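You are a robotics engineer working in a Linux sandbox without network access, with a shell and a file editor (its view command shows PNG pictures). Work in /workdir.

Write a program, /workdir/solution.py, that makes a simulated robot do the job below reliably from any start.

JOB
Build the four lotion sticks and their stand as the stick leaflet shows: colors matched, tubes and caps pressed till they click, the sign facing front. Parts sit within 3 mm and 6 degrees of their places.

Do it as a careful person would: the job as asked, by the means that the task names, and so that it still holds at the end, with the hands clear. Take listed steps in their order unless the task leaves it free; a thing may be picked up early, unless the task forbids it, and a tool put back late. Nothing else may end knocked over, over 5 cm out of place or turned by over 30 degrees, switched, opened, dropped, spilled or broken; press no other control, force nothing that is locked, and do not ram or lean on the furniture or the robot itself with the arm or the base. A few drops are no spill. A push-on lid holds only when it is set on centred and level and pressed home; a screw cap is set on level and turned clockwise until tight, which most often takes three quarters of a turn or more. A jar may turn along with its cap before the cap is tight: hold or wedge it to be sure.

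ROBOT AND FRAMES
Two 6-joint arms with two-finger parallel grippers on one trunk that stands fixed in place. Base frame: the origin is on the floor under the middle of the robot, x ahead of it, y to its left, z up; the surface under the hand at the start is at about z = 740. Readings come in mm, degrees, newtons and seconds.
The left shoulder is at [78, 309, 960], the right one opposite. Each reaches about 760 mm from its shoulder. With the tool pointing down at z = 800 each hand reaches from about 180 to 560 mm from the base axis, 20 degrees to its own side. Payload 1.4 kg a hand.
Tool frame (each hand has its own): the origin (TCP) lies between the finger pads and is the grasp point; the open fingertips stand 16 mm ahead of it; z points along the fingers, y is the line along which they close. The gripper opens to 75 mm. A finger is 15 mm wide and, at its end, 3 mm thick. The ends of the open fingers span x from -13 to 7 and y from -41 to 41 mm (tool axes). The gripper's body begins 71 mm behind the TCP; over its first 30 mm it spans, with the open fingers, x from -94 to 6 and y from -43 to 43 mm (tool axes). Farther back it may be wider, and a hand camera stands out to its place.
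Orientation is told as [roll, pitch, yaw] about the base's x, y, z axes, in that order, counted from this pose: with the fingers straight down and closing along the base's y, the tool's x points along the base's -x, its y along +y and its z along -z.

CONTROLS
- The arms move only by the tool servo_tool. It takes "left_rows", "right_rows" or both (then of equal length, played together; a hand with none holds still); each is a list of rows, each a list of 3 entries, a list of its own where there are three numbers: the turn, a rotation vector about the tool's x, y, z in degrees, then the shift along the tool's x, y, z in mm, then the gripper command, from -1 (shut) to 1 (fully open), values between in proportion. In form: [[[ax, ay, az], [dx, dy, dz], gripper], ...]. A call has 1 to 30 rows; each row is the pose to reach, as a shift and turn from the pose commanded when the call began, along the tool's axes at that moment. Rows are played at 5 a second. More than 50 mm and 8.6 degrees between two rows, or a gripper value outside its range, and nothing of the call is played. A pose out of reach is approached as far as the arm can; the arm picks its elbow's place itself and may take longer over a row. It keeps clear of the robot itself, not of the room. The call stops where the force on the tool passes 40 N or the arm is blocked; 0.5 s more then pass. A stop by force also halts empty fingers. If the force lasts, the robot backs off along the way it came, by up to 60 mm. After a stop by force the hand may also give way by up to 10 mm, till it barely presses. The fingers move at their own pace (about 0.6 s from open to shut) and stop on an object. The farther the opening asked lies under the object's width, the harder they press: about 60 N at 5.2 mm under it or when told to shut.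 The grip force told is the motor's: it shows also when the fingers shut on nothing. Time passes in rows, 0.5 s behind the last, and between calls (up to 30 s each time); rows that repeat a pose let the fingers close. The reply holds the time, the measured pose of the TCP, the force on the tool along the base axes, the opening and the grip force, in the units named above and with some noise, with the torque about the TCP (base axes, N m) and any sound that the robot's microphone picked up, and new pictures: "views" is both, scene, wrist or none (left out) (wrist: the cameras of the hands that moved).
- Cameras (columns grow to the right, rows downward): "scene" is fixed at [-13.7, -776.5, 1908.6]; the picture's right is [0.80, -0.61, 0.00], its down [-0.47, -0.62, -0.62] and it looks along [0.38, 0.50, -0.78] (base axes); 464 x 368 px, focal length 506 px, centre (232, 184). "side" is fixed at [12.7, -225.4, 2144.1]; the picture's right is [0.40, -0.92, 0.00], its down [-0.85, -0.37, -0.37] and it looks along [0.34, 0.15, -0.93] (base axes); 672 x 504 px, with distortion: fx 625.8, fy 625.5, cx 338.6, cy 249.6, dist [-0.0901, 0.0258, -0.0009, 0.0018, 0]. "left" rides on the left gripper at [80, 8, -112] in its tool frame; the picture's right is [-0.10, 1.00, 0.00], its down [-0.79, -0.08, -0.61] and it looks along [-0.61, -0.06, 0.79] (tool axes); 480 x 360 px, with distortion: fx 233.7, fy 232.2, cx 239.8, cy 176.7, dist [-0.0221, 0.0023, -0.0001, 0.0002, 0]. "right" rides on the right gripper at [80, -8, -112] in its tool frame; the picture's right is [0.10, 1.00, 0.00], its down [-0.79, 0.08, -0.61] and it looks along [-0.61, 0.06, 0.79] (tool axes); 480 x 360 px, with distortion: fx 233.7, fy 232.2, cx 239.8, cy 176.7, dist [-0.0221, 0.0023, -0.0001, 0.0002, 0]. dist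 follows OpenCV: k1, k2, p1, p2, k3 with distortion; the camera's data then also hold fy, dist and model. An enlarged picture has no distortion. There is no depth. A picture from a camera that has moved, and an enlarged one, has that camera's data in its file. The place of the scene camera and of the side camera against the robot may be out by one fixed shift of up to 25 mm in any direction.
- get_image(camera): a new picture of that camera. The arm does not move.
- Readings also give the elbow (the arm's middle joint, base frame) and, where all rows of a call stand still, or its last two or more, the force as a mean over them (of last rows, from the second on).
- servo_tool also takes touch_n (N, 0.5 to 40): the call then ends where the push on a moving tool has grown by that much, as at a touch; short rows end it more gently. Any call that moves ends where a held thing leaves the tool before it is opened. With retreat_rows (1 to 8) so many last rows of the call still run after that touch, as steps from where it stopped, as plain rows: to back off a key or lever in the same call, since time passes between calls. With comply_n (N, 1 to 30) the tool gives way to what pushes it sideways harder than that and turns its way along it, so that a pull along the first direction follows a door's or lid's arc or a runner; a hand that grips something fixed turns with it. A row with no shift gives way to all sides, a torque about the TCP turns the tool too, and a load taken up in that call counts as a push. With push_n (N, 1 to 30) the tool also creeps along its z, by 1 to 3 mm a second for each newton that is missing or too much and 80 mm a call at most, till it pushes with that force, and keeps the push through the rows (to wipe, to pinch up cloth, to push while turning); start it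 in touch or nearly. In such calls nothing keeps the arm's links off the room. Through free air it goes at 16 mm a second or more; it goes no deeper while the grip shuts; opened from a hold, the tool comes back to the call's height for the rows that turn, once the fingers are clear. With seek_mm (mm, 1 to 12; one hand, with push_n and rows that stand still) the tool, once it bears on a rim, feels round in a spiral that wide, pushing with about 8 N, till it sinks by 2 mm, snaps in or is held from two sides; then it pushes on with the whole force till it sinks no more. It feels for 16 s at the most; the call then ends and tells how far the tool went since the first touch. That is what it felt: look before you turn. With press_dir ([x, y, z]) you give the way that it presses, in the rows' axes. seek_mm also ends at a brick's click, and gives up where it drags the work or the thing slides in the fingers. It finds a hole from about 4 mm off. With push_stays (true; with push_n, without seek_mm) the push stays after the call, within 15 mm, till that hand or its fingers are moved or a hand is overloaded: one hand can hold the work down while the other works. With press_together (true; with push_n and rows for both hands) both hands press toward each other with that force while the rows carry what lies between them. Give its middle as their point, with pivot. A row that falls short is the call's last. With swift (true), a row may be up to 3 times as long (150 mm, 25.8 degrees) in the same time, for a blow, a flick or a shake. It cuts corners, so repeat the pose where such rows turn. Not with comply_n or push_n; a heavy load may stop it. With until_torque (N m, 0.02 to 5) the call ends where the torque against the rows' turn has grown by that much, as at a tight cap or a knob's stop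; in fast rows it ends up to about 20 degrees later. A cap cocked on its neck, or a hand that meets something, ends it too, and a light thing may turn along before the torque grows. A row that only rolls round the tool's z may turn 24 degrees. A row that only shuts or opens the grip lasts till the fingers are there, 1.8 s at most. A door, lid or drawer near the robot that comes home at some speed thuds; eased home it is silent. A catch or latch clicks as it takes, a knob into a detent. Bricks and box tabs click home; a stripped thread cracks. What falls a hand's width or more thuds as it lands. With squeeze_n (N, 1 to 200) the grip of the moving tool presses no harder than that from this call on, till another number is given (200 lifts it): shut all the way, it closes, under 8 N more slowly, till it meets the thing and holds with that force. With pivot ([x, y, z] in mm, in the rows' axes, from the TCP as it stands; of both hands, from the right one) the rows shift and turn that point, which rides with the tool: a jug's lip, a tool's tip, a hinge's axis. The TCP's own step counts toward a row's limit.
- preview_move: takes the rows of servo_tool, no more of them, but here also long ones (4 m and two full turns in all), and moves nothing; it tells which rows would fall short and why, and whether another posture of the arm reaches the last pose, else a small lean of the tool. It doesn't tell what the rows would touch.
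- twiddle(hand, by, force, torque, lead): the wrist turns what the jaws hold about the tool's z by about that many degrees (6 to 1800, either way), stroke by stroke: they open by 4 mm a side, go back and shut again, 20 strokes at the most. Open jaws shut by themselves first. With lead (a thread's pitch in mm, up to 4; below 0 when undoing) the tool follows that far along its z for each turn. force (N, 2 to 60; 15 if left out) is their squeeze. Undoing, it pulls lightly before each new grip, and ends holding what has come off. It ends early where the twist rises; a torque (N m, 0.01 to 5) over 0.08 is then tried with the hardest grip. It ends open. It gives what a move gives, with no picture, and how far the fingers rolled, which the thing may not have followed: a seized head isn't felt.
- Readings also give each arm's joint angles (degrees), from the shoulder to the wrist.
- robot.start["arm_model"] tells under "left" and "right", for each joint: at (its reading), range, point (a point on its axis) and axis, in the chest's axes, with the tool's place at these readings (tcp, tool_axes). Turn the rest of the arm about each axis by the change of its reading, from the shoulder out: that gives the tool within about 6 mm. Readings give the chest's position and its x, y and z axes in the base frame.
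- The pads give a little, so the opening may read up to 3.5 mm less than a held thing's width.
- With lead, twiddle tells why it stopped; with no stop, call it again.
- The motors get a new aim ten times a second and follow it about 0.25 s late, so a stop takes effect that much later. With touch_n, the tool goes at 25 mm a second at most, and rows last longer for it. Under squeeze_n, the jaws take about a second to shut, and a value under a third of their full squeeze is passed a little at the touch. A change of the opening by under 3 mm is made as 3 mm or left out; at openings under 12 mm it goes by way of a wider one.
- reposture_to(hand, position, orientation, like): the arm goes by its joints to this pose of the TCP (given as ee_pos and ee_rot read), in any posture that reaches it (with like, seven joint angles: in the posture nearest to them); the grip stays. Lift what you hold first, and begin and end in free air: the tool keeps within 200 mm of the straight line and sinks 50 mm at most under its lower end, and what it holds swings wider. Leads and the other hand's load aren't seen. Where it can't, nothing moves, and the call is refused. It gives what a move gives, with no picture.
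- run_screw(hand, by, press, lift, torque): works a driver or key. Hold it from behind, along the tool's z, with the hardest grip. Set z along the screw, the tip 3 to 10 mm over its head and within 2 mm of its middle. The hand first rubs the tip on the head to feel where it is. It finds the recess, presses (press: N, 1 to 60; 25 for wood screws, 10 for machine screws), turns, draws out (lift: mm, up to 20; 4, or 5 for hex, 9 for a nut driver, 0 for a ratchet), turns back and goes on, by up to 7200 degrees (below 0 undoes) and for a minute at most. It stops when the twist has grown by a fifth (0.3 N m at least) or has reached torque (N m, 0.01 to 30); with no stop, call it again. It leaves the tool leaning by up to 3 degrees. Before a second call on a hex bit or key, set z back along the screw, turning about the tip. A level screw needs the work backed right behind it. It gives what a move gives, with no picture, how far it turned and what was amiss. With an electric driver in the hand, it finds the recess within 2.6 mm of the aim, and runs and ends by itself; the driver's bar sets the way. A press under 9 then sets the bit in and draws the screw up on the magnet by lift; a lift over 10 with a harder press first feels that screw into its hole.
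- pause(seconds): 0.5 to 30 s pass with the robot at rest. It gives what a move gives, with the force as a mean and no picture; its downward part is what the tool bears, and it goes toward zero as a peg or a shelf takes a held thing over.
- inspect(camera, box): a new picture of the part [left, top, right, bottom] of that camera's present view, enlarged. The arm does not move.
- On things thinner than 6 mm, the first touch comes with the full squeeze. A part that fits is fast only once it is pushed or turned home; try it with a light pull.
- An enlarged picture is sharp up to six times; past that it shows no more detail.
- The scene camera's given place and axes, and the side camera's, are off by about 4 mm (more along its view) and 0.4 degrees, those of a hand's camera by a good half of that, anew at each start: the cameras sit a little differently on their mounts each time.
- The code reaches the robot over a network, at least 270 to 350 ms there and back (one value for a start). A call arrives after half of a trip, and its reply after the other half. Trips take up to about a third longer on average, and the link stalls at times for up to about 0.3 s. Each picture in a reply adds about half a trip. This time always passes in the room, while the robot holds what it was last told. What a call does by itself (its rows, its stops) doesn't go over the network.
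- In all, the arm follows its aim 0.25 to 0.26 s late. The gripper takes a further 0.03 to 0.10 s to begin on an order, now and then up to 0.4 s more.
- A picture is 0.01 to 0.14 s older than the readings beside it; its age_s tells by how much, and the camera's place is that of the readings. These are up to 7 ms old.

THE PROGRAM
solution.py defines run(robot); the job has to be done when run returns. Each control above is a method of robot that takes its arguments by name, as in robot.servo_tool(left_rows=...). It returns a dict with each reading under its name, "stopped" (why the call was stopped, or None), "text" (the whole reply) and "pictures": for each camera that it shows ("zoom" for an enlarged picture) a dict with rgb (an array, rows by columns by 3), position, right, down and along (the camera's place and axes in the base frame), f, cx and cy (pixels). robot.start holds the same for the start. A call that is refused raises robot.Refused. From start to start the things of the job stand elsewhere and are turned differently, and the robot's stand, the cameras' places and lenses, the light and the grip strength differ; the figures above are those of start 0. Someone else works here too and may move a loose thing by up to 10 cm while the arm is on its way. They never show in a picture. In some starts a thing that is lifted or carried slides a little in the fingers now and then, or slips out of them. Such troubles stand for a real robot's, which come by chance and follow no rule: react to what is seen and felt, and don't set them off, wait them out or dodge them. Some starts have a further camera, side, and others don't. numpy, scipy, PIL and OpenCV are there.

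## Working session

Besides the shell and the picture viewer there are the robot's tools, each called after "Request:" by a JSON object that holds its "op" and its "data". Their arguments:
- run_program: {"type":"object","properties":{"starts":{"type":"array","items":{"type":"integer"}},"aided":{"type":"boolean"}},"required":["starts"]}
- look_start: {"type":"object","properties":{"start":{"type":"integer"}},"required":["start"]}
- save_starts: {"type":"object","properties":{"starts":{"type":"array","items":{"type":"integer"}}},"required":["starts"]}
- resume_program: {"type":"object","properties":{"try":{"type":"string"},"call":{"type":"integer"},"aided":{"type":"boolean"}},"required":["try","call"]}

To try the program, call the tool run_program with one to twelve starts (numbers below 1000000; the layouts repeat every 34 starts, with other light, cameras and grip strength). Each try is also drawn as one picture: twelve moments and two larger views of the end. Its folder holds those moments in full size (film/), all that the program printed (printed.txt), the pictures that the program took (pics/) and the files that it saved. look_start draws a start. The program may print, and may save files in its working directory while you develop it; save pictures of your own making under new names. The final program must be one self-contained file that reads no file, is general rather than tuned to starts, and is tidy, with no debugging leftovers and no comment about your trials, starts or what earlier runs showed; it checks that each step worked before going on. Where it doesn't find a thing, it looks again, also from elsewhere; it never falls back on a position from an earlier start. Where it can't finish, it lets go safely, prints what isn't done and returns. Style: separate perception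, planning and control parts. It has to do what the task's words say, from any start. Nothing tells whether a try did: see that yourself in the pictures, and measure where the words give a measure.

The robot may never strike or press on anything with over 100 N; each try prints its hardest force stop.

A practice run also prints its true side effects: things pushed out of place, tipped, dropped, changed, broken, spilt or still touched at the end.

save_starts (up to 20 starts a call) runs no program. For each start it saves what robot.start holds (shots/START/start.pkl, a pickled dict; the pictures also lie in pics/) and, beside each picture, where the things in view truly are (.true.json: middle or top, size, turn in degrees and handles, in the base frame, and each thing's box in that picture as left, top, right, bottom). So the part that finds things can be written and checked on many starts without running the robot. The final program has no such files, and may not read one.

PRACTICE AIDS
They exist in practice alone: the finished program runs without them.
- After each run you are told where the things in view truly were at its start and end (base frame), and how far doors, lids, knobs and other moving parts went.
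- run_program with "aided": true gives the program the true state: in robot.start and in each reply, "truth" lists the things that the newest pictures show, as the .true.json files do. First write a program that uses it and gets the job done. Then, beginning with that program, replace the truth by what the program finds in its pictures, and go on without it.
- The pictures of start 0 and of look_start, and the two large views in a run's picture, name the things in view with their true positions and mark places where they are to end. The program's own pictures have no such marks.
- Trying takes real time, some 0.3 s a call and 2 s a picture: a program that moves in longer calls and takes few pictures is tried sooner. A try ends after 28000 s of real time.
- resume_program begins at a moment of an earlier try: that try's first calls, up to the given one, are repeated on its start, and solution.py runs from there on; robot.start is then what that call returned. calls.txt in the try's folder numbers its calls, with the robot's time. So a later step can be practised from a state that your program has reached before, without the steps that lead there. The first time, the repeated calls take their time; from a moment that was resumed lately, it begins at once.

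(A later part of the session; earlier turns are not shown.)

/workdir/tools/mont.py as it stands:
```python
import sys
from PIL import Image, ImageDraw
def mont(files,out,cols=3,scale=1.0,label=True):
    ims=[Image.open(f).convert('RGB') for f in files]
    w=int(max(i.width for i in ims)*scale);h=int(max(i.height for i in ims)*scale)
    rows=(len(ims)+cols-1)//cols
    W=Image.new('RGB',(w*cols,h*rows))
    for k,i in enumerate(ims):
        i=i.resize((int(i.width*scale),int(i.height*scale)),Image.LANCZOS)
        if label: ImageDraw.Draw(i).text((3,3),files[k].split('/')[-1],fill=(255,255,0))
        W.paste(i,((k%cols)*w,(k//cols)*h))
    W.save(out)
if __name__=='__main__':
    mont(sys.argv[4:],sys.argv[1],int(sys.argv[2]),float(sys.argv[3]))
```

```bash
cd /workdir && grep -E '^\[(63[5-9]|64[0-5]) ' runs/051_start76/dev.txt | cut -c1-200 | head -40; echo; grep -E '^\[(72[6-9]|73[0-3]) ' runs/055_start106/dev.txt | cut -c1-200 | head -40; echo;  grep -E '^\[(72[2-8]) ' runs/056_start112/dev.txt | cut -c1-200 | head -30
```

```text
[635 946s]   fit480 fPos:0.55 Sta:0.87 pCap:0.82 pTub:0.05 (7) seen 0.53 [ 0.2 -0.1 -0.1  0.  -0.1  0.1] [ 0.2  0.2 -0.2 -0.   0.   0.1]
[635 946s]   fit481 fPos:0.55 Sta:0.87 pCap:0.82 gCap:0.77 (5) seen 0.53 [ 0.2 -0.1 -0.1  0.  -0.1  0.1] [ 0.2  0.2 -0.2 -0.   0.   0.1]
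[635 946s] aim first post 22 [ 0.8 -0.3 21.6] [-0.1 -0.  -0.3] grasp [ 54.9   0.1 108.6] F [-0.2  0.9  1.2]
[636 950s]   L n=5 [-0.   0.  -6.1] err [ 0.   0.5 -0.1] at [321.4  83.2 890. ] F [-1.1  1.5  0.5] w 15.2 31.8 
[637 950s]   fit482 fPos:0.92 Sta:0.91 pCap:0.86 pTub:0.00 (8) seen 0.40 [ 0.   0.  -0.1  0.  -0.   0. ] [-0.5  0.3 -0.3  0.   0.1 -0.1]
[637 950s]   fit483 fPos:0.92 Sta:0.91 pCap:0.86 gCap:0.88 (5) seen 0.40 [ 0.   0.  -0.1  0.  -0.   0. ] [-0.5  0.3 -0.3  0.   0.1 -0.1]
[638 950s]   fit484 fPos:0.58 Sta:0.88 pCap:0.77 pTub:0.23 (8) seen 0.50 [-0.1 -0.2 -0.1 -0.   0.   0. ] [ 0.1 -0.2 -0.1  0.   0.   0. ]
[638 950s]   fit485 fPos:0.58 Sta:0.88 pCap:0.77 gCap:0.77 (5) seen 0.50 [-0.1 -0.2 -0.1 -0.   0.   0. ] [ 0.1 -0.2 -0.1  0.   0.   0. ]
[638 950s] dip first post 22 [ 0.1  0.3 15.1] [ 0.   0.1 -0.3] grasp [ 55.2   0.1 108.5] F [-1.1  1.5  0.5]
[639 954s]   L n=5 [ -0.4  -0.3 -13.1] err [0.7 0.1 0. ] at [321.6  82.9 876.7] F [ 0. -1.  1.] w 15.2 31.6 
[640 954s]   fit486 fPos:0.90 Sta:0.93 pCap:0.86 pTub:0.00 (8) seen 0.28 [ 0.  -0.  -0.1  0.  -0.   0. ] [-0.1  0.3  0.1  0.  -0.  -0.1]
[640 954s]   fit487 fPos:0.90 Sta:0.93 pCap:0.86 gCap:0.88 (4) seen 0.28 [ 0.  -0.  -0.1  0.  -0.   0. ] [-0.1  0.3  0.1  0.  -0.  -0.1]
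[641 954s]   fit488 fPos:0.48 Sta:0.89 pCap:0.77 pTub:0.66 (8) seen 0.46 [-0.  -0.1  0.  -0.   0.  -0. ] [ 0.1 -0.3 -0.1 -0.   0.  -0. ]
[641 954s]   fit489 fPos:0.48 Sta:0.89 pCap:0.76 pTub:0.66 (5) seen 0.46 [-0.  -0.1  0.1 -0.   0.  -0. ] [ 0.1 -0.3 -0.1 -0.   0.  -0. ]
[641 954s]   fit490 fPos:0.45 Sta:0.88 pCap:0.77 pTub:0.66 (8) seen 0.44 [ 0.  -0.1  0.  -0.   0.  -0. ] [-14.7  -0.4  -0.7  -0.1   9.4  -0. ]
[641 954s]   fit491 fPos:0.45 Sta:0.88 pCap:0.77 pTub:0.66 (5) seen 0.44 [ 0.  -0.1  0.  -0.   0.  -0. ] [-14.7  -0.4  -0.7  -0.1   9.4  -0. ]
[641 954s]   fit492 fPos:0.48 Sta:0.89 pCap:0.76 pTub:0.66 (8) seen 0.45 [-0.  -0.2  0.  -0.   0.   0. ] [20.9 -0.1 -2.2  0.1 -9.5  0. ]
[641 954s]   fit493 fPos:0.48 Sta:0.89 pCap:0.76 pTub:0.66 (5) seen 0.45 [-0.  -0.2  0.  -0.   0.   0. ] [20.8 -0.1 -2.2  0.1 -9.4  0. ]
[641 954s]   fit494 fPos:0.48 Sta:0.89 pCap:0.76 pTub:0.66 (8) seen 0.45 [ 0.  -0.1  0.  -0.   0.  -0. ] [-16.3  -0.3  -4.3  -0.1   8.5  -0. ]
[641 954s]   fit495 fPos:0.48 Sta:0.90 pCap:0.76 pTub:0.66 (5) seen 0.45 [ 0.  -0.1  0.  -0.   0.  -0. ] [-16.1  -0.3  -4.3  -0.    8.4  -0. ]
[641 954s]   fit496 fPos:0.62 Sta:0.88 pCap:0.77 pTub:0.66 (8) seen 0.42 [ 0.  -0.2  0.  -0.   0.   0. ] [20.2 -0.1 -6.4  0.  -7.4  0. ]
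[641 954s]   fit497 fPos:0.62 Sta:0.88 pCap:0.77 pTub:0.66 (5) seen 0.42 [-0.  -0.2  0.  -0.   0.   0. ] [20.1 -0.1 -6.4  0.  -7.4  0. ]
[641 954s] lower first post 22 [-19.7  -0.5   2.5] [-0.3 12.7 -0.4] grasp [72.4  0.1 98.1] F [ 0. -1.  1.]
[642 959s]   L n=7 [13.8  0.3  0. ] push_n=4 comply_n=2 err [-6.8  0.4 -3.4] at [328.5  83.6 873.3] F [-2.9  0.2  6.8] w 15.2 31.7 
[643 959s]   fit498 fPos:0.26 Sta:0.67 pCap:0.87 pTub:0.00 (8) seen 0.47 [-0.2  0.  -0.2 -0.  -0.1 -0. ] [-6.2 -0.   3.2 -0.1  1.7  0.1]
[643 959s]   fit499 fPos:0.26 Sta:0.67 pCap:0.87 gCap:0.87 (4) seen 0.47 [-0.2  0.  -0.2 -0.  -0.1 -0. ] [-6.2 -0.   3.2 -0.1  1.7  0.1]
[643 959s]   fit500 fPos:0.05 Sta:0.68 pCap:0.87 pTub:0.00 (8) seen 0.69 [-0.2  0.  -0.2  0.  -0.1  0. ] [-38.8  -0.2  -8.7  -0.1  27.3  -0.1]
[643 959s]   fit501 fPos:0.05 Sta:0.68 pCap:0.87 gCap:0.87 (4) seen 0.69 [-0.2  0.  -0.2  0.  -0.1  0. ] [-38.8  -0.2  -8.7  -0.1  27.3  -0.1]
[643 959s]   fit502 fPos:0.05 Sta:0.68 pCap:0.87 pTub:0.00 (8) seen 0.62 [-0.3  0.1 -0.2  0.  -0.1 -0. ] [-45.2  -0.4 -13.7  -0.1  30.8  -0.2]
[643 959s]   fit503 fPos:0.05 Sta:0.68 pCap:0.87 gCap:0.87 (4) seen 0.62 [-0.3  0.1 -0.2  0.  -0.1 -0. ] [-45.2  -0.4 -13.7  -0.1  30.8  -0.2]
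[643 959s]   fit504 fPos:0.93 Sta:0.93 pCap:0.87 pTub:0.00 (8) seen 0.27 [-0.2 -0.  -0.2  0.  -0.1  0. ] [-5.7  0.3  1.8 -0.  -0.4 -0.2]
[643 959s]   fit505 fPos:0.93 Sta:0.93 pCap:0.87 gCap:0.87 (4) seen 0.27 [-0.2 -0.  -0.2  0.  -0.1  0. ] [-5.7  0.3  1.8 -0.  -0.4 -0.2]
[644 959s]   fit506 fPos:0.53 Sta:0.89 pCap:0.77 pTub:0.66 (8) seen 0.45 [-0.8 -0.3 -0.1 -0.1 -0.2 -0.1] [ 0.1 -0.4 -0.   0.   0.  -0.1]
[644 959s]   fit507 fPos:0.52 Sta:0.90 pCap:0.77 pTub:0.66 (6) seen 0.45 [-0.8 -0.3 -0.1 -0.1 -0.2 -0.1] [ 0.1 -0.5 -0.   0.   0.  -0.1]
[644 959s] press first post 22 [-0.8 -0.1 -0.6] [-0.1  3.4 -1.2] grasp [ 59.3   0.4 105.6] F [-2.9  0.2  6.8]
[645 964s]   L n=5 [0. 0. 0.] push_n=1 comply_n=1 err [0.1 0.1 0.1] at [328.   83.3 873.7] F [-2.1 -0.1  4.4] w 15.2 31.9 

[726 1030s]   R n=8 [  3.6  -2.5 -18.5] err [ 0.2 -0.8  1. ] at [ 324.3 -115.8  903.2] F [-0.8 -0.1  2.1] w 15.3 34.8 
[727 1030s]   fit656 sPos:0.94 Sta:0.95 bCap:0.89 bTub:0.13 (7) seen 0.44 [ 0.4  0.5  0.   0.1 -0.   0.1] [ 0.6 -0.4  0.3  0.1 -0.   0.6]
[727 1030s]   fit657 sPos:0.94 Sta:0.95 bCap:0.89 oCap:0.86 (4) seen 0.44 [ 0.3  0.5  0.   0.1 -0.   0.1] [ 0.5 -0.4  0.3  0.1 -0.   0.6]
[728 1030s]   fit658 sPos:0.50 (1) seen 0.71 [-0.  -0.   0.2  0.   0.  -0. ] [ 0.1 -0.1 -0.3  0.  -0.  -0. ]
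[728 1030s]   fit659 sPos:0.47 (1) seen 0.65 [-0.1 -0.   0.   0.   0.  -0. ] [ 0.1 -0.  -0.1  0.   0.  -0. ]
[728 1030s]   fit660 sPos:0.60 (1) seen 0.65 [-0.  -0.   0.2  0.   0.  -0. ] [ 0.2 -0.1 -0.4  0.  -0.   0. ]
[728 1030s]   fit661 sPos:0.48 (1) seen 0.64 [-0.1 -0.   0.1  0.   0.  -0. ] [ 0.1 -0.  -0.2  0.   0.  -0. ]
[728 1030s]   fit662 sPos:0.46 (1) seen 0.63 [-0.1 -0.   0.1  0.   0.  -0. ] [ 0.1 -0.  -0.2  0.   0.  -0. ]
[728 1030s]   fit663 sPos:0.50 Sta:0.93 bCap:0.83 bTub:0.00 (6) seen 0.70 [-0.1  0.2 -0.   0.  -0.1 -0.1] [ 0.3  0.2 -0.3  0.  -0.1 -0. ]
[728 1030s]   fit664 sPos:0.50 Sta:0.93 bCap:0.83 oCap:0.81 (4) seen 0.70 [-0.1  0.2  0.1  0.  -0.1 -0. ] [ 0.3  0.3 -0.3  0.  -0.1 -0. ]
[728 1030s] aim second post 22 [ 1.2 -1.6 22.8] [-0.3 -0.2 -0.1] grasp [ 15.4   0.8 125.4] F [-0.8 -0.1  2.1]
[729 1034s]   R n=8 [-0.8  1.  -1.3] err [ 0.1  0.2 -0.6] at [ 323.9 -114.7  901.8] F [-0.4  0.2  1.6] w 15.3 34.3 
[730 1034s]   fit665 sPos:0.85 Sta:0.94 bCap:0.89 bTub:0.19 (7) seen 0.45 [ 0.1  0.3  0.1 -0.  -0.   0. ] [-0.1 -0.6 -0.2  0.   0.2  0.3]
[730 1034s]   fit666 sPos:0.85 Sta:0.94 bCap:0.89 oCap:0.85 (4) seen 0.45 [ 0.1  0.3  0.1  0.  -0.   0. ] [-0.1 -0.6 -0.2  0.   0.2  0.3]
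[731 1034s]   fit667 sPos:0.50 (1) seen 0.67 [-0.  -0.1  0.2  0.   0.  -0. ] [ 0.2 -0.1 -0.4 -0.  -0.1  0. ]
[731 1034s]   fit668 sPos:0.47 (1) seen 0.63 [-0.1 -0.   0.1  0.   0.  -0. ] [ 0.1 -0.  -0.2 -0.   0.  -0. ]
[731 1034s]   fit669 sPos:0.61 (1) seen 0.63 [-0.1 -0.   0.2  0.   0.  -0. ] [ 0.2 -0.1 -0.3 -0.  -0.   0. ]
[731 1034s]   fit670 sPos:0.48 (1) seen 0.62 [-0.1 -0.   0.1  0.   0.  -0. ] [ 0.1 -0.  -0.2 -0.   0.  -0. ]
[731 1034s]   fit671 sPos:0.45 (1) seen 0.61 [-0.1 -0.   0.   0.   0.  -0. ] [ 0.1 -0.  -0.1 -0.   0.  -0. ]
[731 1034s]   fit672 sPos:0.50 Sta:0.91 bCap:0.83 bTub:0.00 (6) seen 0.67 [-0.  -0.1 -0.2 -0.  -0.  -0.1] [ 0.3 -0.3 -0.7 -0.  -0.1 -0.1]
[731 1034s]   fit673 sPos:0.50 Sta:0.91 bCap:0.83 oCap:0.82 (4) seen 0.67 [-0.  -0.1 -0.2 -0.   0.  -0.1] [ 0.3 -0.3 -0.6 -0.  -0.1 -0. ]
[731 1034s]   fit674 sPos:0.50 Sta:0.91 bCap:0.83 bTub:0.00 (6) seen 0.65 [-0.  -0.  -0.4 -0.  -0.  -0.1] [-0.7 -0.4 -1.7 -0.1  0.7 -0.1]
[731 1034s]   fit675 sPos:0.50 Sta:0.91 bCap:0.83 oCap:0.83 (4) seen 0.65 [-0.  -0.1 -0.4 -0.  -0.  -0.1] [-0.8 -0.3 -1.7 -0.1  0.7 -0.1]
[731 1034s]   fit676 sPos:0.35 Sta:0.76 bCap:0.83 bTub:0.00 (6) seen 0.82 [ 0.2 -0.3 -0.4 -0.  -0.   0. ] [ 37.7  -2.    8.6  -0.9 -18.6   0.2]
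[731 1034s]   fit677 sPos:0.35 Sta:0.75 bCap:0.83 oCap:0.83 (4) seen 0.82 [ 0.2 -0.3 -0.4 -0.  -0.   0.1] [ 37.8  -2.    8.4  -0.9 -18.5   0.2]
[731 1034s]   fit678 sPos:0.38 Sta:0.76 bCap:0.83 bTub:0.00 (6) seen 0.83 [-0.  -0.  -0.4 -0.  -0.  -0.1] [-0.7 -0.7  1.9 -0.2 -0.1 -0.1]
[731 1034s]   fit679 sPos:0.38 Sta:0.75 bCap:0.83 oCap:0.83 (4) seen 0.83 [-0.  -0.1 -0.4 -0.  -0.  -0.1] [-0.8 -0.6  2.  -0.2 -0.  -0.1]
[731 1034s]   fit680 sPos:0.50 Sta:0.93 bCap:0.83 bTub:0.00 (6) seen 0.39 [ 0.3 -0.4 -0.4 -0.  -0.   0.1] [-21.    1.   -8.1   0.6  11.3   0.1]
[731 1034s]   fit681 sPos:0.47 Sta:0.93 bCap:0.83 oCap:0.83 (4) seen 0.39 [ 0.3 -0.4 -0.3 -0.  -0.   0.1] [-22.4   1.1  -7.    0.7  11.5   0.1]
[731 1034s]   fit682 sPos:0.62 Sta:0.91 bCap:0.83 bTub:0.00 (6) seen 0.69 [ 0.1 -0.1 -0.4 -0.  -0.  -0. ] [-36.9   1.  -21.1   0.7  18.   -0.1]
[731 1034s]   fit683 sPos:0.62 Sta:0.91 bCap:0.83 oCap:0.83 (4) seen 0.69 [ 0.1 -0.2 -0.3 -0.  -0.  -0. ] [-36.9   1.1 -21.    0.7  18.   -0.1]
[731 1034s] aim second post 22 [ 4.2 -0.3  6.9] [ 0.  -1.9  0.1] grasp [ 13.3   1.  139.6] F [-0.4  0.2  1.6]
[732 1039s]   R n=8 [ 0.3  0.3 14.7] err [ 0.7 -0.6  0.3] at [ 325.3 -115.5  916.4] F [-0.5 -0.1  1.6] w 15.3 34.5 
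[733 1039s]   fit684 sPos:0.86 Sta:0.95 bCap:0.88 bTub:0.16 (7) seen 0.49 [-0.8  0.   0.2  0.1  0.   0.2] [-3.4 -4.8  5.  -0.5  1.8  0.3]
[733 1039s]   fit685 sPos:0.86 Sta:0.95 bCap:0.88 oCap:0.85 (4) seen 0.49 [-0.8  0.   0.2  0.1  0.   0.2] [-3.4 -4.8  5.  -0.5  1.8  0.3]

[722 1058s]   fit593 fPos:0.90 Sta:0.95 pCap:0.87 pTub:0.00 (8) seen 0.27 [ 0.1 -0.1  0.   0.  -0.  -0. ] [-0.6  0.3  0.2 -0.  -0.  -0.1]
[722 1058s]   fit594 fPos:0.90 Sta:0.95 pCap:0.87 gCap:0.84 (4) seen 0.27 [ 0.1 -0.1  0.   0.  -0.  -0. ] [-0.6  0.3  0.2 -0.  -0.  -0.1]
[723 1058s]   fit595 fPos:0.52 Sta:0.89 pCap:0.70 pTub:0.66 (8) seen 0.45 [-0.1 -0.2  0.1 -0.1  0.  -0. ] [ 0.2 -0.4 -0.2 -0.1  0.   0. ]
[723 1058s]   fit596 fPos:0.52 Sta:0.89 pCap:0.70 pTub:0.66 (6) seen 0.45 [-0.1 -0.1  0.1 -0.1  0.  -0. ] [ 0.2 -0.4 -0.2 -0.1  0.1  0. ]
[723 1058s] lower first post 22 [ 0.3 -0.   1.7] [-0.1  0.1 -0. ] grasp [ 58.6   0.  106.1] F [-0.2 -1.1  0.7]
[724 1062s]   L n=7 [-0.2  0.   0. ] push_n=4 comply_n=2 err [ 0.4 -0.6 -2.8] at [320.3  75.1 874.1] F [-3.9  2.2  3.7] w 15.4 30.7 
[725 1062s]   fit597 fPos:0.90 Sta:0.94 pCap:0.87 pTub:0.00 (8) seen 0.27 [ 0.  -0.   0.1  0.  -0.   0. ] [-0.2  0.3  0.3 -0.   0.1 -0.1]
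[725 1062s]   fit598 fPos:0.90 Sta:0.94 pCap:0.87 gCap:0.84 (4) seen 0.27 [ 0.  -0.   0.1  0.  -0.   0. ] [-0.2  0.3  0.3 -0.   0.1 -0.1]
[726 1062s]   fit599 fPos:0.50 Sta:0.89 pCap:0.69 pTub:0.64 (8) seen 0.45 [ 0.   0.2  0.1 -0.  -0.  -0. ] [ 0.1 -0.  -0.3 -0.   0.1  0. ]
[726 1062s]   fit600 fPos:0.50 Sta:0.89 pCap:0.69 pTub:0.64 (6) seen 0.45 [ 0.   0.2  0.1 -0.  -0.  -0. ] [ 0.1 -0.  -0.3 -0.   0.1  0. ]
[726 1062s]   fit601 fPos:0.43 Sta:0.88 pCap:0.69 pTub:0.64 (8) seen 0.44 [ 0.   0.1  0.  -0.  -0.   0. ] [10.5  0.4 -3.3  0.2 -4.5  0. ]
[726 1062s]   fit602 fPos:0.43 Sta:0.87 pCap:0.69 pTub:0.64 (6) seen 0.44 [ 0.   0.1  0.  -0.  -0.   0. ] [10.2  0.4 -3.3  0.2 -4.4  0. ]
[726 1062s]   fit603 fPos:0.51 Sta:0.89 pCap:0.69 pTub:0.64 (8) seen 0.44 [-0.  -0.   0.  -0.  -0.   0.1] [19.8  0.9 -2.7  0.4 -8.5  0. ]
[726 1062s]   fit604 fPos:0.51 Sta:0.89 pCap:0.69 pTub:0.64 (6) seen 0.44 [-0.  -0.   0.  -0.  -0.   0.1] [19.8  0.9 -2.7  0.4 -8.5  0. ]
[726 1062s]   fit605 fPos:0.51 Sta:0.81 pCap:0.69 pTub:0.64 (8) seen 0.48 [ 0.1  0.2  0.  -0.  -0.  -0. ] [ 5.6  0.1  1.7  0.1 -3.7  0.1]
[726 1062s]   fit606 fPos:0.51 Sta:0.81 pCap:0.69 pTub:0.64 (6) seen 0.48 [ 0.1  0.2  0.  -0.  -0.  -0. ] [ 5.6  0.1  1.7  0.1 -3.7  0.1]
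[726 1062s]   fit607 fPos:0.62 Sta:0.89 pCap:0.69 pTub:0.64 (8) seen 0.40 [ 0.   0.1  0.  -0.  -0.   0. ] [19.5  1.  -6.8  0.3 -6.6 -0.1]
[726 1062s]   fit608 fPos:0.62 Sta:0.88 pCap:0.69 pTub:0.64 (6) seen 0.40 [ 0.  0.  0. -0. -0.  0.] [19.5  1.  -6.8  0.3 -6.6 -0.1]
[726 1062s] press first post 22 [-19.9  -1.1  -0.2] [-0.7 13.6 -0.3] grasp [75.9  0.1 94.8] F [-3.9  2.2  3.7]
[727 1067s]   L n=5 [0. 0. 0.] push_n=1 comply_n=1 err [ 0.  -0.1  0. ] at [320.4  75.2 874.3] F [-3.2  1.3  3.5] w 15.4 30.1 
[728 1069s]   L n=2 [0. 0. 0.] squeeze_n=200 err [-0.6  1.2 -1.4] at [319.8  76.4 872.8] F [ 1.  -1.2 -0.2] w 26.5 0.0 
```

```bash
cd /workdir && python3 tools/mont.py /tmp/m.png 2 1.3 runs/056_start112/fit/0598.jpg runs/056_start112/fit/0600.jpg runs/055_start106/fit/0673.jpg runs/055_start106/fit/0669.jpg
```

```text
(no output)
```

View /tmp/m.png

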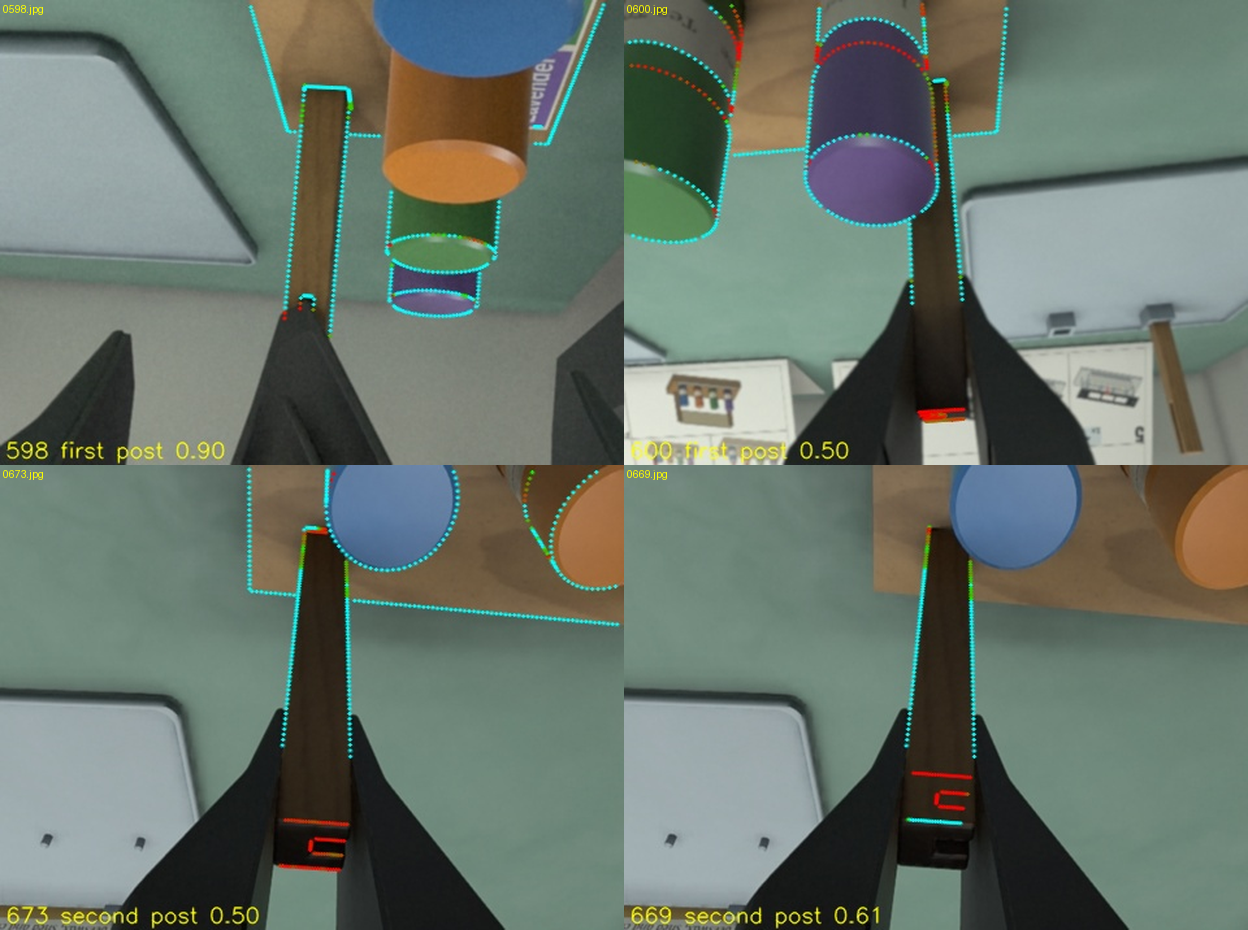

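```bash
cd /workdir && cat src/30_vision.py; sed -n 1,200p src/20_shapes.py
```

```text
# ======================================================================================
# Perception 2: fitting shapes to pictures
# ======================================================================================


def tone(rgb):
    """Colours as (red against green, blue against green, brightness), all logarithmic."""
    level = np.log(np.maximum(np.asarray(rgb, np.float32), 0) + 10)
    red, green, blue = level[..., 0], level[..., 1], level[..., 2]
    return np.stack([red - green, blue - green, (red + green + blue) / 3], -1)


TONES = tone([material[:2] for material in MATERIALS.values()])
GLOSS = np.array([material[2] for material in MATERIALS.values()], np.float32)
NEUTRAL = np.float32([-0.06, -0.02])
GLARE = tone((255, 255, 255))[2]
WARM, BOUNCE = np.float32([0.4, -0.92]), 0.25


def likeness(tones, material, bounce=0.0):
    """How well colours suit a material, 0 to 1; the brightness counts for little.

    `bounce` is how far light thrown back by wood may tint the shaded sides.
    """
    known = np.minimum(material, HOLE - 1)
    lit, shaded, light = TONES[known, 0], TONES[known, 1], tones[..., 2]
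    blend = np.clip((light - lit[..., 2]) / (shaded - lit)[..., 2], 0, 1)[..., None]
    glare = np.clip((light - GLARE) / 0.2 + 1, 0, 1)
    expected = ((lit + blend * (shaded - lit))[..., :2] - NEUTRAL) * (1 - glare[..., None])
    vivid = np.linalg.norm(expected, axis=-1)
    hue = (expected + 1e-4) / np.linalg.norm(expected + 1e-4, axis=-1, keepdims=True)
    off = tones[..., :2] - NEUTRAL - expected
    off = off - np.clip(off @ WARM, 0, bounce * np.minimum(1, 2 * blend[..., 0]))[..., None] * WARM
    noise = 0.035 + 0.1 * glare + 0.05 * np.clip(4.0 - light, 0, 1)
    paler = (off * hue).sum(-1) / (noise + GLOSS[known] * vivid)
    other = (off[..., 0] * hue[..., 1] - off[..., 1] * hue[..., 0]) / (noise + 0.12 * vivid)
    odd = np.maximum(0, np.maximum(shaded[..., 2] - 0.5 - light, light - lit[..., 2] - 0.4)) / 0.25
    return np.where(np.asarray(material) >= HOLE, 1, np.exp(-0.5 * (paler ** 2 + other ** 2 + odd ** 2)))


class View:
    """A picture with its lens and the camera's pose as the robot tells it."""

    def __init__(self, picture, gain=(1.0, 1.0, 1.0)):
        balanced = np.minimum(picture["rgb"] * np.float32(gain) / min(gain), 255, dtype=np.float32)
        self.rgb = cv2.GaussianBlur(balanced, (0, 0), 0.6)
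        self.size = np.array(self.rgb.shape[1::-1])
        self.focal = np.array([picture["f"], picture.get("fy", picture["f"])], float)
        self.centre = np.array([picture["cx"], picture["cy"]], float) - 0.5
        self.dist = np.array(picture.get("dist", np.zeros(5)), float)
        self.pose = shift(picture["position"])
        axes = np.stack([picture["right"], picture["down"], picture["along"]], 1)
        self.pose[:3, :3] = Rotation.from_matrix(axes).as_matrix()
        self.maps = {}

    def pixels(self, points):
        """Where points given in the camera's axes show."""
        depth = np.maximum(points[..., 2], 1.0)
        x, y = np.clip(points[..., 0] / depth, -1.6, 1.6), np.clip(points[..., 1] / depth, -1.6, 1.6)
        k1, k2, p1, p2, k3 = self.dist
        r2 = x * x + y * y
        radial = 1 + r2 * (k1 + r2 * (k2 + r2 * k3))
        bent = np.stack([x * radial + 2 * p1 * x * y + p2 * (r2 + 2 * x * x),
                         y * radial + 2 * p2 * x * y + p1 * (r2 + 2 * y * y)], -1)
        return bent * self.focal + self.centre

    def rays(self, pixels):
        flat = ((np.asarray(pixels, float) - self.centre) / self.focal).reshape(-1, 1, 2)
        straight = cv2.undistortPoints(flat, np.eye(3), self.dist)[:, 0]
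        return np.hstack([straight, np.ones((len(straight), 1))])

    def shows(self, pixels, margin=3):
        return ((pixels >= margin) & (pixels <= self.size - 1 - margin)).all(-1)

    def sample(self, pixels):
        return cv2.remap(self.rgb, pixels.astype(np.float32), None, cv2.INTER_LINEAR,
                         borderMode=cv2.BORDER_REPLICATE)

    def map(self, material):
        if material not in self.maps:
            self.maps[material] = likeness(tone(self.rgb), material).astype(np.float32)
        return self.maps[material]


def visible_contour(view, shape, pose, up, others):
    """A shape's edges in a view, and what share of all they are; poses and `up` are in the camera's axes."""
    contour = shape.contour(inverse(pose)[:3, 3], pose[:3, :3].T @ up)
    points = apply(pose, contour.points)
    keep = view.shows(view.pixels(points)) & (points[:, 2] > 20)
    for other, where in others:
        back = inverse(where)
        keep[keep] = ~other.hides(apply(back, points[keep]), back[:3, 3], 1.0)
    return pick(contour, keep), keep.sum() / max(1, len(keep))


def trace(view, contour, pose):
    """The pixels of a contour, its normals in the picture, and each point's share of its length."""
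    pixels, ahead, beside = (view.pixels(apply(pose, contour.points + 0.1 * step))
                             for step in (0, contour.along, contour.across))
    normals = unit((ahead - pixels)[:, ::-1] * (1, -1))
    normals *= np.sign(((beside - pixels) * normals).sum(1))[:, None]
    return pixels, normals, np.minimum(1.0, np.linalg.norm(ahead - pixels, axis=1) * 5)


def edge_candidates(view, contour, pixels, normals, reach, count=4):
    """For each contour point, the offsets of the edges near it and how well they suit it."""
    side = 8
    steps = np.arange(-2 * int(reach) - side, 2 * int(reach) + side + 1) * 0.5
    lines = pixels[:, None] + steps[None, :, None] * normals[:, None]
    beside = (normals[:, ::-1] * (1, -1))[:, None]
    profile = (view.sample(lines - beside) + view.sample(lines) + view.sample(lines + beside)) / 3

    def moved(values, by):
        return values[:, side + by:values.shape[1] - side + by]

    before, peak, after = (np.linalg.norm(moved(profile, k + 2) - moved(profile, k - 2), axis=2) for k in (-1, 0, 1))
    contrast = peak / (moved(profile, 0).mean(2) + 30)
    weight = (peak >= before) & (peak > after) & view.shows(moved(lines, 0), 2)
    weight = weight * contrast ** 2 / (contrast ** 2 + 0.08 ** 2)
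    tones, second = tone(profile), contour.outer[:, None]
    inner, outer = likeness(tones, contour.inner[:, None], BOUNCE), likeness(tones, second, BOUNCE)
    darker = moved(tones[..., 2], -4) - moved(tones[..., 2], 4)
    weight *= np.maximum(moved(inner, -4), moved(inner, -8)) * np.maximum(moved(outer, 4), moved(outer, 8))
    weight *= np.where(second == ANYTHING, 1 - 0.7 * moved(inner, 6) * np.exp(-(darker / 0.4) ** 2), 1)
    fade = contour.fade[:, None] + (second == HOLE) - (contour.inner[:, None] == HOLE) * 1.0
    weight *= np.where(fade == 0, 1, np.clip(darker * fade / 0.1, 0, 1))
    offsets = steps[side:-side] + 0.25 * (before - after) / np.minimum(before - 2 * peak + after, -1e-6)
    best = np.argsort(-weight, axis=1)[:, :count]
    return np.take_along_axis(offsets, best, 1), np.take_along_axis(weight, best, 1)


# `support` tells for each shape what share of its visible contour lies on fitting edges,
# and `seen` what share of its contour is visible.
Fit = namedtuple("Fit", "values covariance support seen")
Layer = namedtuple("Layer", "view shape pose up")


def fit_shapes(layers_of, spread, hidden_by=(), reach=8, start=None):
    """Finds the values for which the layers, layers_of(values), lie on the pictures' edges.

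    `spread` is the values' covariance about zero before looking. The shapes of one view hide each
    other; `hidden_by` lists further (shape, pose in the camera's axes) that only hide.
    """
    spread = np.asarray(spread, float)
    prior = np.linalg.inv(np.diag(spread ** 2) if spread.ndim == 1 else spread)
    values = np.zeros(len(prior)) if start is None else np.array(start, float)
    for radius in (reach, max(4, reach / 2), 3, 2):
        layers = layers_of(values)
        moved = [layers_of(values + 0.01 * step) for step in np.eye(len(values))]
        rows, seen = [], np.zeros(len(layers))
        for k, layer in enumerate(layers):
            others = [(o.shape, o.pose) for o in layers if o is not layer and o.view is layer.view]
            contour, seen[k] = visible_contour(*layer, others + list(hidden_by))
            if len(contour.points):
                pixels, normals, share = trace(layer.view, contour, layer.pose)
                slopes = [0 * share if np.array_equal(m[k].pose, layer.pose) else
                          ((layer.view.pixels(apply(m[k].pose, contour.points)) - pixels) * normals).sum(1) / 0.01
                          for m in moved]
                rows.append((np.stack(slopes, 1), *edge_candidates(layer.view, contour, pixels, normals, radius),
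                             share, np.full(len(share), k)))
        if not rows:
            return Fit(values, np.linalg.inv(prior), seen, seen)
        slopes, offsets, suits, share, owner = map(np.concatenate, zip(*rows))
        step = np.zeros(len(values))
        for width in np.geomspace(radius / 2, max(0.6, radius / 5), 6):
            pull = suits * np.exp(-0.5 * ((offsets - (slopes @ step)[:, None]) / width) ** 2)
            target = (pull * offsets).sum(1) / (pull.sum(1) + 1e-9)
            trust = pull.sum(1) / (pull.sum(1) + 0.15)
            weight = trust * share / (2.0 + width ** 2)
            information = slopes.T @ (slopes * weight[:, None]) + prior
            step = np.linalg.solve(information, slopes.T @ (weight * target) - prior @ values)
        values = values + step
    close = suits * np.exp(-0.5 * (offsets - (slopes @ step)[:, None]) ** 2)
    support = np.bincount(owner, share * np.minimum(1, close.max(1) / 0.3), len(layers))
    support = support / (np.bincount(owner, share, len(layers)) + 6)
    return Fit(values, np.linalg.inv(information), support, seen)


# ======================================================================================
# Perception 1: what the things look like
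# ======================================================================================

TABLE_Z = 740.0
TRAY_Z = 745.0
COLOURS = ("purple", "green", "orange", "blue")

# Typical RGB of each material, lit from above and in shade, and how much its gloss varies its colour.
MATERIALS = {
    "purple": ((140, 106, 195), (40, 35, 57), 0.35),
    "green": ((84, 150, 84), (30, 50, 33), 0.35),
    "orange": ((225, 135, 62), (64, 41, 21), 0.35),
    "blue": ((72, 132, 205), (24, 41, 59), 0.35),
    "pale purple": ((190, 176, 218), (77, 74, 92), 0.2),
    "pale green": ((180, 218, 162), (79, 98, 69), 0.2),
    "pale orange": ((221, 192, 136), (94, 80, 54), 0.2),
    "pale blue": ((161, 199, 219), (73, 95, 106), 0.2),
    "wood": ((175, 140, 90), (53, 48, 30), 0.25),
    "ochre": ((170, 138, 55), (66, 52, 16), 0.6),
    "paper": ((205, 210, 195), (65, 69, 61), 0.2),
    "grey": ((170, 180, 178), (65, 71, 68), 0.2),
    "tray": ((157, 176, 178), (83, 92, 93), 0.2),
    "mat": ((115, 146, 130), (62, 80, 71), 0.2),
}
MATERIAL = {name: index for index, name in enumerate(MATERIALS)}
HOLE = len(MATERIALS)
ANYTHING = HOLE + 1

# Points on visible edges: `across` leads from the `inner` material to the `outer` one, and
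# `fade` is +1 where the outer side is the darker one, -1 where it is the lighter one.
Contour = namedtuple("Contour", "points along across inner outer fade")


def pick(contour, which):
    return Contour(*(field[which] for field in contour))


class Shape:
    """A rigid model: edges between faces, round walls, and convex solids that hide things."""

    SPACING = 2.0

    def __init__(self):
        self.edges = []
        self.walls = []
        self.hulls = []
        self.skin = np.zeros((0, 3))

    def solid(self, points):
        points = np.array(points, float)
        hull = ConvexHull(points)
        self.hulls.append(hull.equations[np.unique(hull.equations.round(3), axis=0, return_index=True)[1]])
        skin = np.vstack([points, self.skin] + [np.linspace(a, b, int(length(a - b) / 6) + 2)
                                                for face in hull.simplices
                                                for a, b in itertools.combinations(points[face], 2)])
        self.skin = skin[np.unique(np.round(skin / 5), axis=0, return_index=True)[1]]
        self.middle = (skin.min(0) + skin.max(0)) / 2
        self.radius = np.linalg.norm(skin - self.middle, axis=1).max()
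        return self

    def block(self, low, high):
        return self.solid(list(itertools.product(*zip(low, high))))

    def edge(self, points, along, normals, materials, across=None, convex=True, faint=False):
        first, second = (np.broadcast_to(n, points.shape) for n in normals)
        if across is None:
            across = unit(second - first) * (1 if convex else -1)
        fields = [points, along, across, first, second,
                  [MATERIAL.get(m, m) for m in materials] + [convex + 2 * faint]]
        self.edges.append(np.hstack([np.broadcast_to(f, points.shape) for f in fields]))

    def line(self, start, end, normals, materials, across=None, margin=1.0):
        start, end = np.array(start, float), np.array(end, float)
        along = unit(end - start)
        count = max(2, int(length(end - start) / self.SPACING), min(int(1.5 * length(end - start)), 24))
        points = np.linspace(start + margin * along, end - margin * along, count)
        self.edge(points, along, normals, materials, across)

    def ring(self, radius):
        angles = np.linspace(0, 2 * np.pi, max(12, int(2 * np.pi * radius / 1.5)), endpoint=False)
        outward = np.stack([np.cos(angles), np.sin(angles), 0 * angles], 1)
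        return outward, np.cross(Z, outward)

    def patch(self, middle, half_a, half_b, materials):
        """A flat rectangle of one material in another, facing along half_a x half_b."""
        middle, half_a, half_b = (np.array(v, float) for v in (middle, half_a, half_b))
        normal = unit(np.cross(half_a, half_b))
        for out, side in ((half_a, half_b), (-half_a, half_b), (half_b, half_a), (-half_b, half_a)):
            self.line(middle + out - side, middle + out + side, (normal, normal), materials, unit(out))

    def box(self, low, high, material):
        bounds = np.array([low, high], float)
        for a, b in itertools.combinations(range(3), 2):
            for i, j in itertools.product((0, 1), repeat=2):
                start, end = bounds.copy()
                start[a] = end[a] = bounds[i, a]
                start[b] = end[b] = bounds[j, b]
                normals = (np.eye(3)[a] * (2 * i - 1), np.eye(3)[b] * (2 * j - 1))
                self.line(start, end, normals, (material, material))
        return self.block(low, high)

    def lathe(self, profile, faint=()):
        """A turned part from (radius, height, material from there on), bottom to top.

        Rims at the heights `faint` show only where they are part of the outline.
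        """
        corners = np.array([point[:2] for point in profile], float)
        steps = unit(np.diff(corners, axis=0))
        normals = np.stack([steps[:, 1], -steps[:, 0]], 1)
        for k in range(1, len(profile) - 1):
            outward, along = self.ring(corners[k, 0])
            faces = [outward * n[0] + Z * n[1] for n in normals[k - 1:k + 1]]
            across = unit(outward * (steps[k - 1, 0] + steps[k, 0]) + Z * (steps[k - 1, 1] + steps[k, 1]))
            self.edge(outward * corners[k, 0] + Z * corners[k, 1], along, faces,
                      (profile[k - 1][2], profile[k][2]), across, steps[k] @ normals[k - 1] < 1e-6,
                      corners[k, 1] in faint)
        for (r0, z0, material), (r1, z1, _) in zip(profile, profile[1:]):
            if r0 == r1 and z1 > z0:
                self.walls.append((r0, z0, z1, MATERIAL[material]))
                outward = self.ring(4.0)[0]
                self.solid(np.vstack([outward * r0 + Z * z0, outward * r0 + Z * z1]))
        return self

    def above(self, height):
        """A copy without the edges below a height."""
        shape = copy.copy(self)
        shape.edges = [edges[edges[:, 2] > height] for edges in self.edges]
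        return shape

    def contour(self, eye, up):
        """The edges seen from `eye`; `eye` and the direction `up` are in the shape's axes."""
        if len(self.edges) > 1:
            self.edges = [np.vstack(self.edges)]
        points, along, across, first, second, kind = np.split(self.edges[0], 6, axis=1)
        sight = unit(eye - points)
        sees_first, sees_second = (sight * first).sum(1) > 0.03, (sight * second).sum(1) > 0.03
        both = sees_first & sees_second & (kind[:, 2] < 2)
        outline = (sees_first ^ sees_second) & (kind[:, 2] % 2 > 0)
        fade = np.where(both, np.maximum(first @ up, 0) - np.maximum(second @ up, 0), 0)
        alike = kind[:, 0] == kind[:, 1]
        parts = [pick(Contour(points, along, np.where(both[:, None], across, unit(first + second)),
                              np.where(sees_first, kind[:, 0], kind[:, 1]).astype(int),
                              np.where(both, kind[:, 1], ANYTHING).astype(int),
                              np.where(alike, np.sign(fade), 0)),
                      outline | (both & (~alike | (abs(fade) > 0.5))))]
        distance = length(eye[:2])
        for radius, low, high, material in self.walls:
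            if distance > radius + 1:
                heights = np.linspace(low + 0.7, high - 0.7, max(2, int((high - low) / 1.5)))[:, None]
                ones = np.ones(len(heights), int)
                for side in (-1, 1):
                    angle = np.arctan2(eye[1], eye[0]) + side * np.arccos(radius / distance)
                    outward = np.outer(ones, [np.cos(angle), np.sin(angle), 0])
                    parts.append(Contour(outward * radius + Z * heights, np.outer(ones, Z), outward,
                                         ones * material, ones * ANYTHING, ones * 0.0))
        contour = Contour(*map(np.concatenate, zip(*parts)))
        return pick(contour, ~self.hides(contour.points, eye, -0.2))

    def hides(self, points, eye, margin):
        """Which points this shape, grown by the margin, hides from the eye."""
        hidden = np.zeros(len(points), bool)
        sight = unit(eye - points)
        near = np.flatnonzero(np.linalg.norm(cross(self.middle - points, sight), axis=1)
                              < self.radius + 2 * abs(margin))
        for planes in self.hulls if len(near) else ():
            height = points[near] @ planes[:, :3].T + planes[:, 3] - margin
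            rate = sight[near] @ planes[:, :3].T
            reach = -height / np.where(abs(rate) < 1e-9, 1e-9, rate)
            enter = np.where(rate <= -1e-9, reach, -np.inf).max(1)
            leave = np.where(rate > -1e-9, reach, np.inf).min(1)
            hidden[near] |= (enter < leave) & (leave > max(0.0, 4 * margin))
        return hidden

    def gap(self, points):
        """About the distance of each point from the shape, below 0 inside it."""
        return np.min([(points @ p[:, :3].T + p[:, 3]).max(1) for p in self.hulls], axis=0)


# The stand's axes: x along the row of wells from purple to blue, y to the back, z from its foot.
STAND_TOP = 30.0
WELL_DEPTH = 7.0
SOCKET_DEPTH = 19.0
POST_HEIGHT = 150.0
SLOT_FLOOR = 100.0
HOLDER_HEIGHT = 22.0
WELLS = {colour: np.array([58.0 * k - 87.0, -12.0]) for k, colour in enumerate(COLOURS)}
SOCKETS = (np.array([-100.0, 35.0]), np.array([100.0, 35.0]))


def stand_shape(top=STAND_TOP, well=15.8, socket=8.5, strip=0.3, label=27.2):
    shape = Shape().box((-130, -55, 0), (130, 55, top), "wood")
    outward, along = shape.ring(well)
    for colour, (x, y) in WELLS.items():
        shape.edge(outward * well + (x, y, top), along, (Z, Z), ("wood", ANYTHING), -outward)
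        for side in (-1, 1):
            end = np.array([x + side * label, -42, top + strip])
            shape.line(end - 8.5 * Y, end + 8.5 * Y, (Z, Z), (colour, ANYTHING), side * X)
    for x, y in SOCKETS:
```

```bash
cd /workdir && cp -r src bak/src_056 && sed -n 120,200p dev/hooks.py | cut -c1-240; cat tools/ed.py tools/job.sh; cat dev/job.py | cut -c1-200
```

```text
def sub(f,a,b,n=1):
    f='/workdir/'+f;s=open(f).read();assert s.count(a)>=1,(f,a);open(f,'w').write(s.replace(a,b) if n==0 else s.replace(a,b,n))
def cut(f,a,b,new):
    f='/workdir/'+f;s=open(f).read();i=s.index(a);j=s.index(b,i+1) if b else len(s);open(f,'w').write(s[:i]+new+s[j:])
#!/bin/sh
# job.sh [state-file] : full job with logging
cd /workdir; (cat src/[0-9]*.py dev/hooks.py; echo "STATE='${1:+/workdir/runs/$1.state}';KEEP=${KEEP:-True}"; cat dev/job.py $EXTRA) > solution.py; python3 -m py_compile solution.py
def wrap_method(cls,name,after=None,before=None):
    f=getattr(cls,name)
    def g(self,*a,**k):
        if before: before(self,*a,**k)
        r=f(self,*a,**k)
        if after: after(self,r,*a,**k)
        return r
    setattr(cls,name,g)
class Stat: lands=dips=0;t0=0
def _look(s,r,touched=False):
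    m=difference(s.part.pose,s.target())
    say(sys._getframe(2).f_code.co_name,s.part.name,''.join(str(r.count(t)) for t in [s.part]+(s.bases or [s.world.stand])),m[:3],m[3:],'grasp',T(s.part.place),'F',np.array(Dev.F),*[f'lean {lean(t.pla
wrap_method(Fitter,'look',_look)
def _inc(n):
    def f(*a,**k): setattr(Stat,n,getattr(Stat,n)+1)
    return f
wrap_method(Driver,'land',_inc('lands'));wrap_method(Fitter,'dip',_inc('dips'))
def _take(s,part,plan): say('=====',part.name,plan.arm.name,'tilt',round(180-lean(plan.hold)),'headings',round(bearing(-(part.pose@plan.hold)[:3,0])),round(bearing(-(plan.end@plan.hold)[:3,0])))
wrap_method(Builder,'take',lambda s,r,part,plan: say('held',T(part.place),turn_of(plan.hold@part.place),plan.arm.opening),_take)
def _placed(s,r,part,plan):
    say('PLACED',part.built,rel(s.world,part),'lands',Stat.lands,'dips',Stat.dips,f'cpu {time.process_time():.0f}');Stat.lands=Stat.dips=0;save(s.driver,part.name.replace(' ','_'))
wrap_method(Builder,'assemble',_placed)
wrap_method(Builder,'set_aside',lambda s,r,part:(say('ASIDE done',part.name,part.known and T(part.pose)),save(s.driver,f'aside{Dev.calls}')),lambda s,part:say('ASIDE',part.name))
wrap_method(Scout,'find_slot',lambda s,r,arm,post:say('slot',post.name,r,round(yaw_of(post.place))))
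_allows=Driver.allows
def allows(s,arm,path):
    r=_allows(s,arm,path);Dev.calls+=1
    if not r: say('  PREVIEW refused',arm.name,T(arm.pose),T(arm.pose_at(path[-1])))
    return r
Driver.allows=allows
wrap_method(Scout,'survey',lambda s,r:(show(s.world),save(s.driver,'survey')))
wrap_method(Builder,'drag_stand',lambda s,r:(say('DRAGGED',T(s.world.stand.pose),round(yaw_of(s.world.stand.pose))),save(s.driver,'stand')))
wrap_method(Builder,'recover',lambda s,r:save(s.driver,f'recover{Dev.calls}'),lambda s:say('TROUBLE',sys.exc_info()[1],[f.name for f in traceback.extract_tb(sys.exc_info()[2])][2:]))
wrap_method(Scout,'locate',None,lambda s,t:t.known or say('LOCATE',t.name,t.last_seen))
wrap_method(Scout,'find',lambda s,r,arm,view,t,*a:say('find',t.name,r,T(t.pose) if r else '',round(lean(t.pose)) if r else ''))
_run=run
def run(robot):
    Dev.keep=KEEP
    if STATE:
        import glob
        q='*' in STATE and (np.array(robot.start['left_joint angles'])[JOINTS],np.array(robot.start['right_joint angles'])[JOINTS])
        def miss(f): s=pickle.load(open(f,'rb'))['things'];return sum(length(a['angles']-b) for a,b in zip(s[-2:],q))
        state=min(glob.glob(STATE),key=miss) if '*' in STATE else STATE
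        d=begin(robot,state);Scout.balance_colours=Scout.survey=lambda s:None
    else: d=begin(robot)
    Driver.__new__=lambda c,r:d;Driver.__init__=lambda s,r:None
    try: _run(robot)
    except Exception: say(traceback.format_exc()[-600:],loud=True)
    say('END');print(Dev.calls,'calls',f'{Dev.t:.0f}s cpu {time.process_time():.0f}')
```

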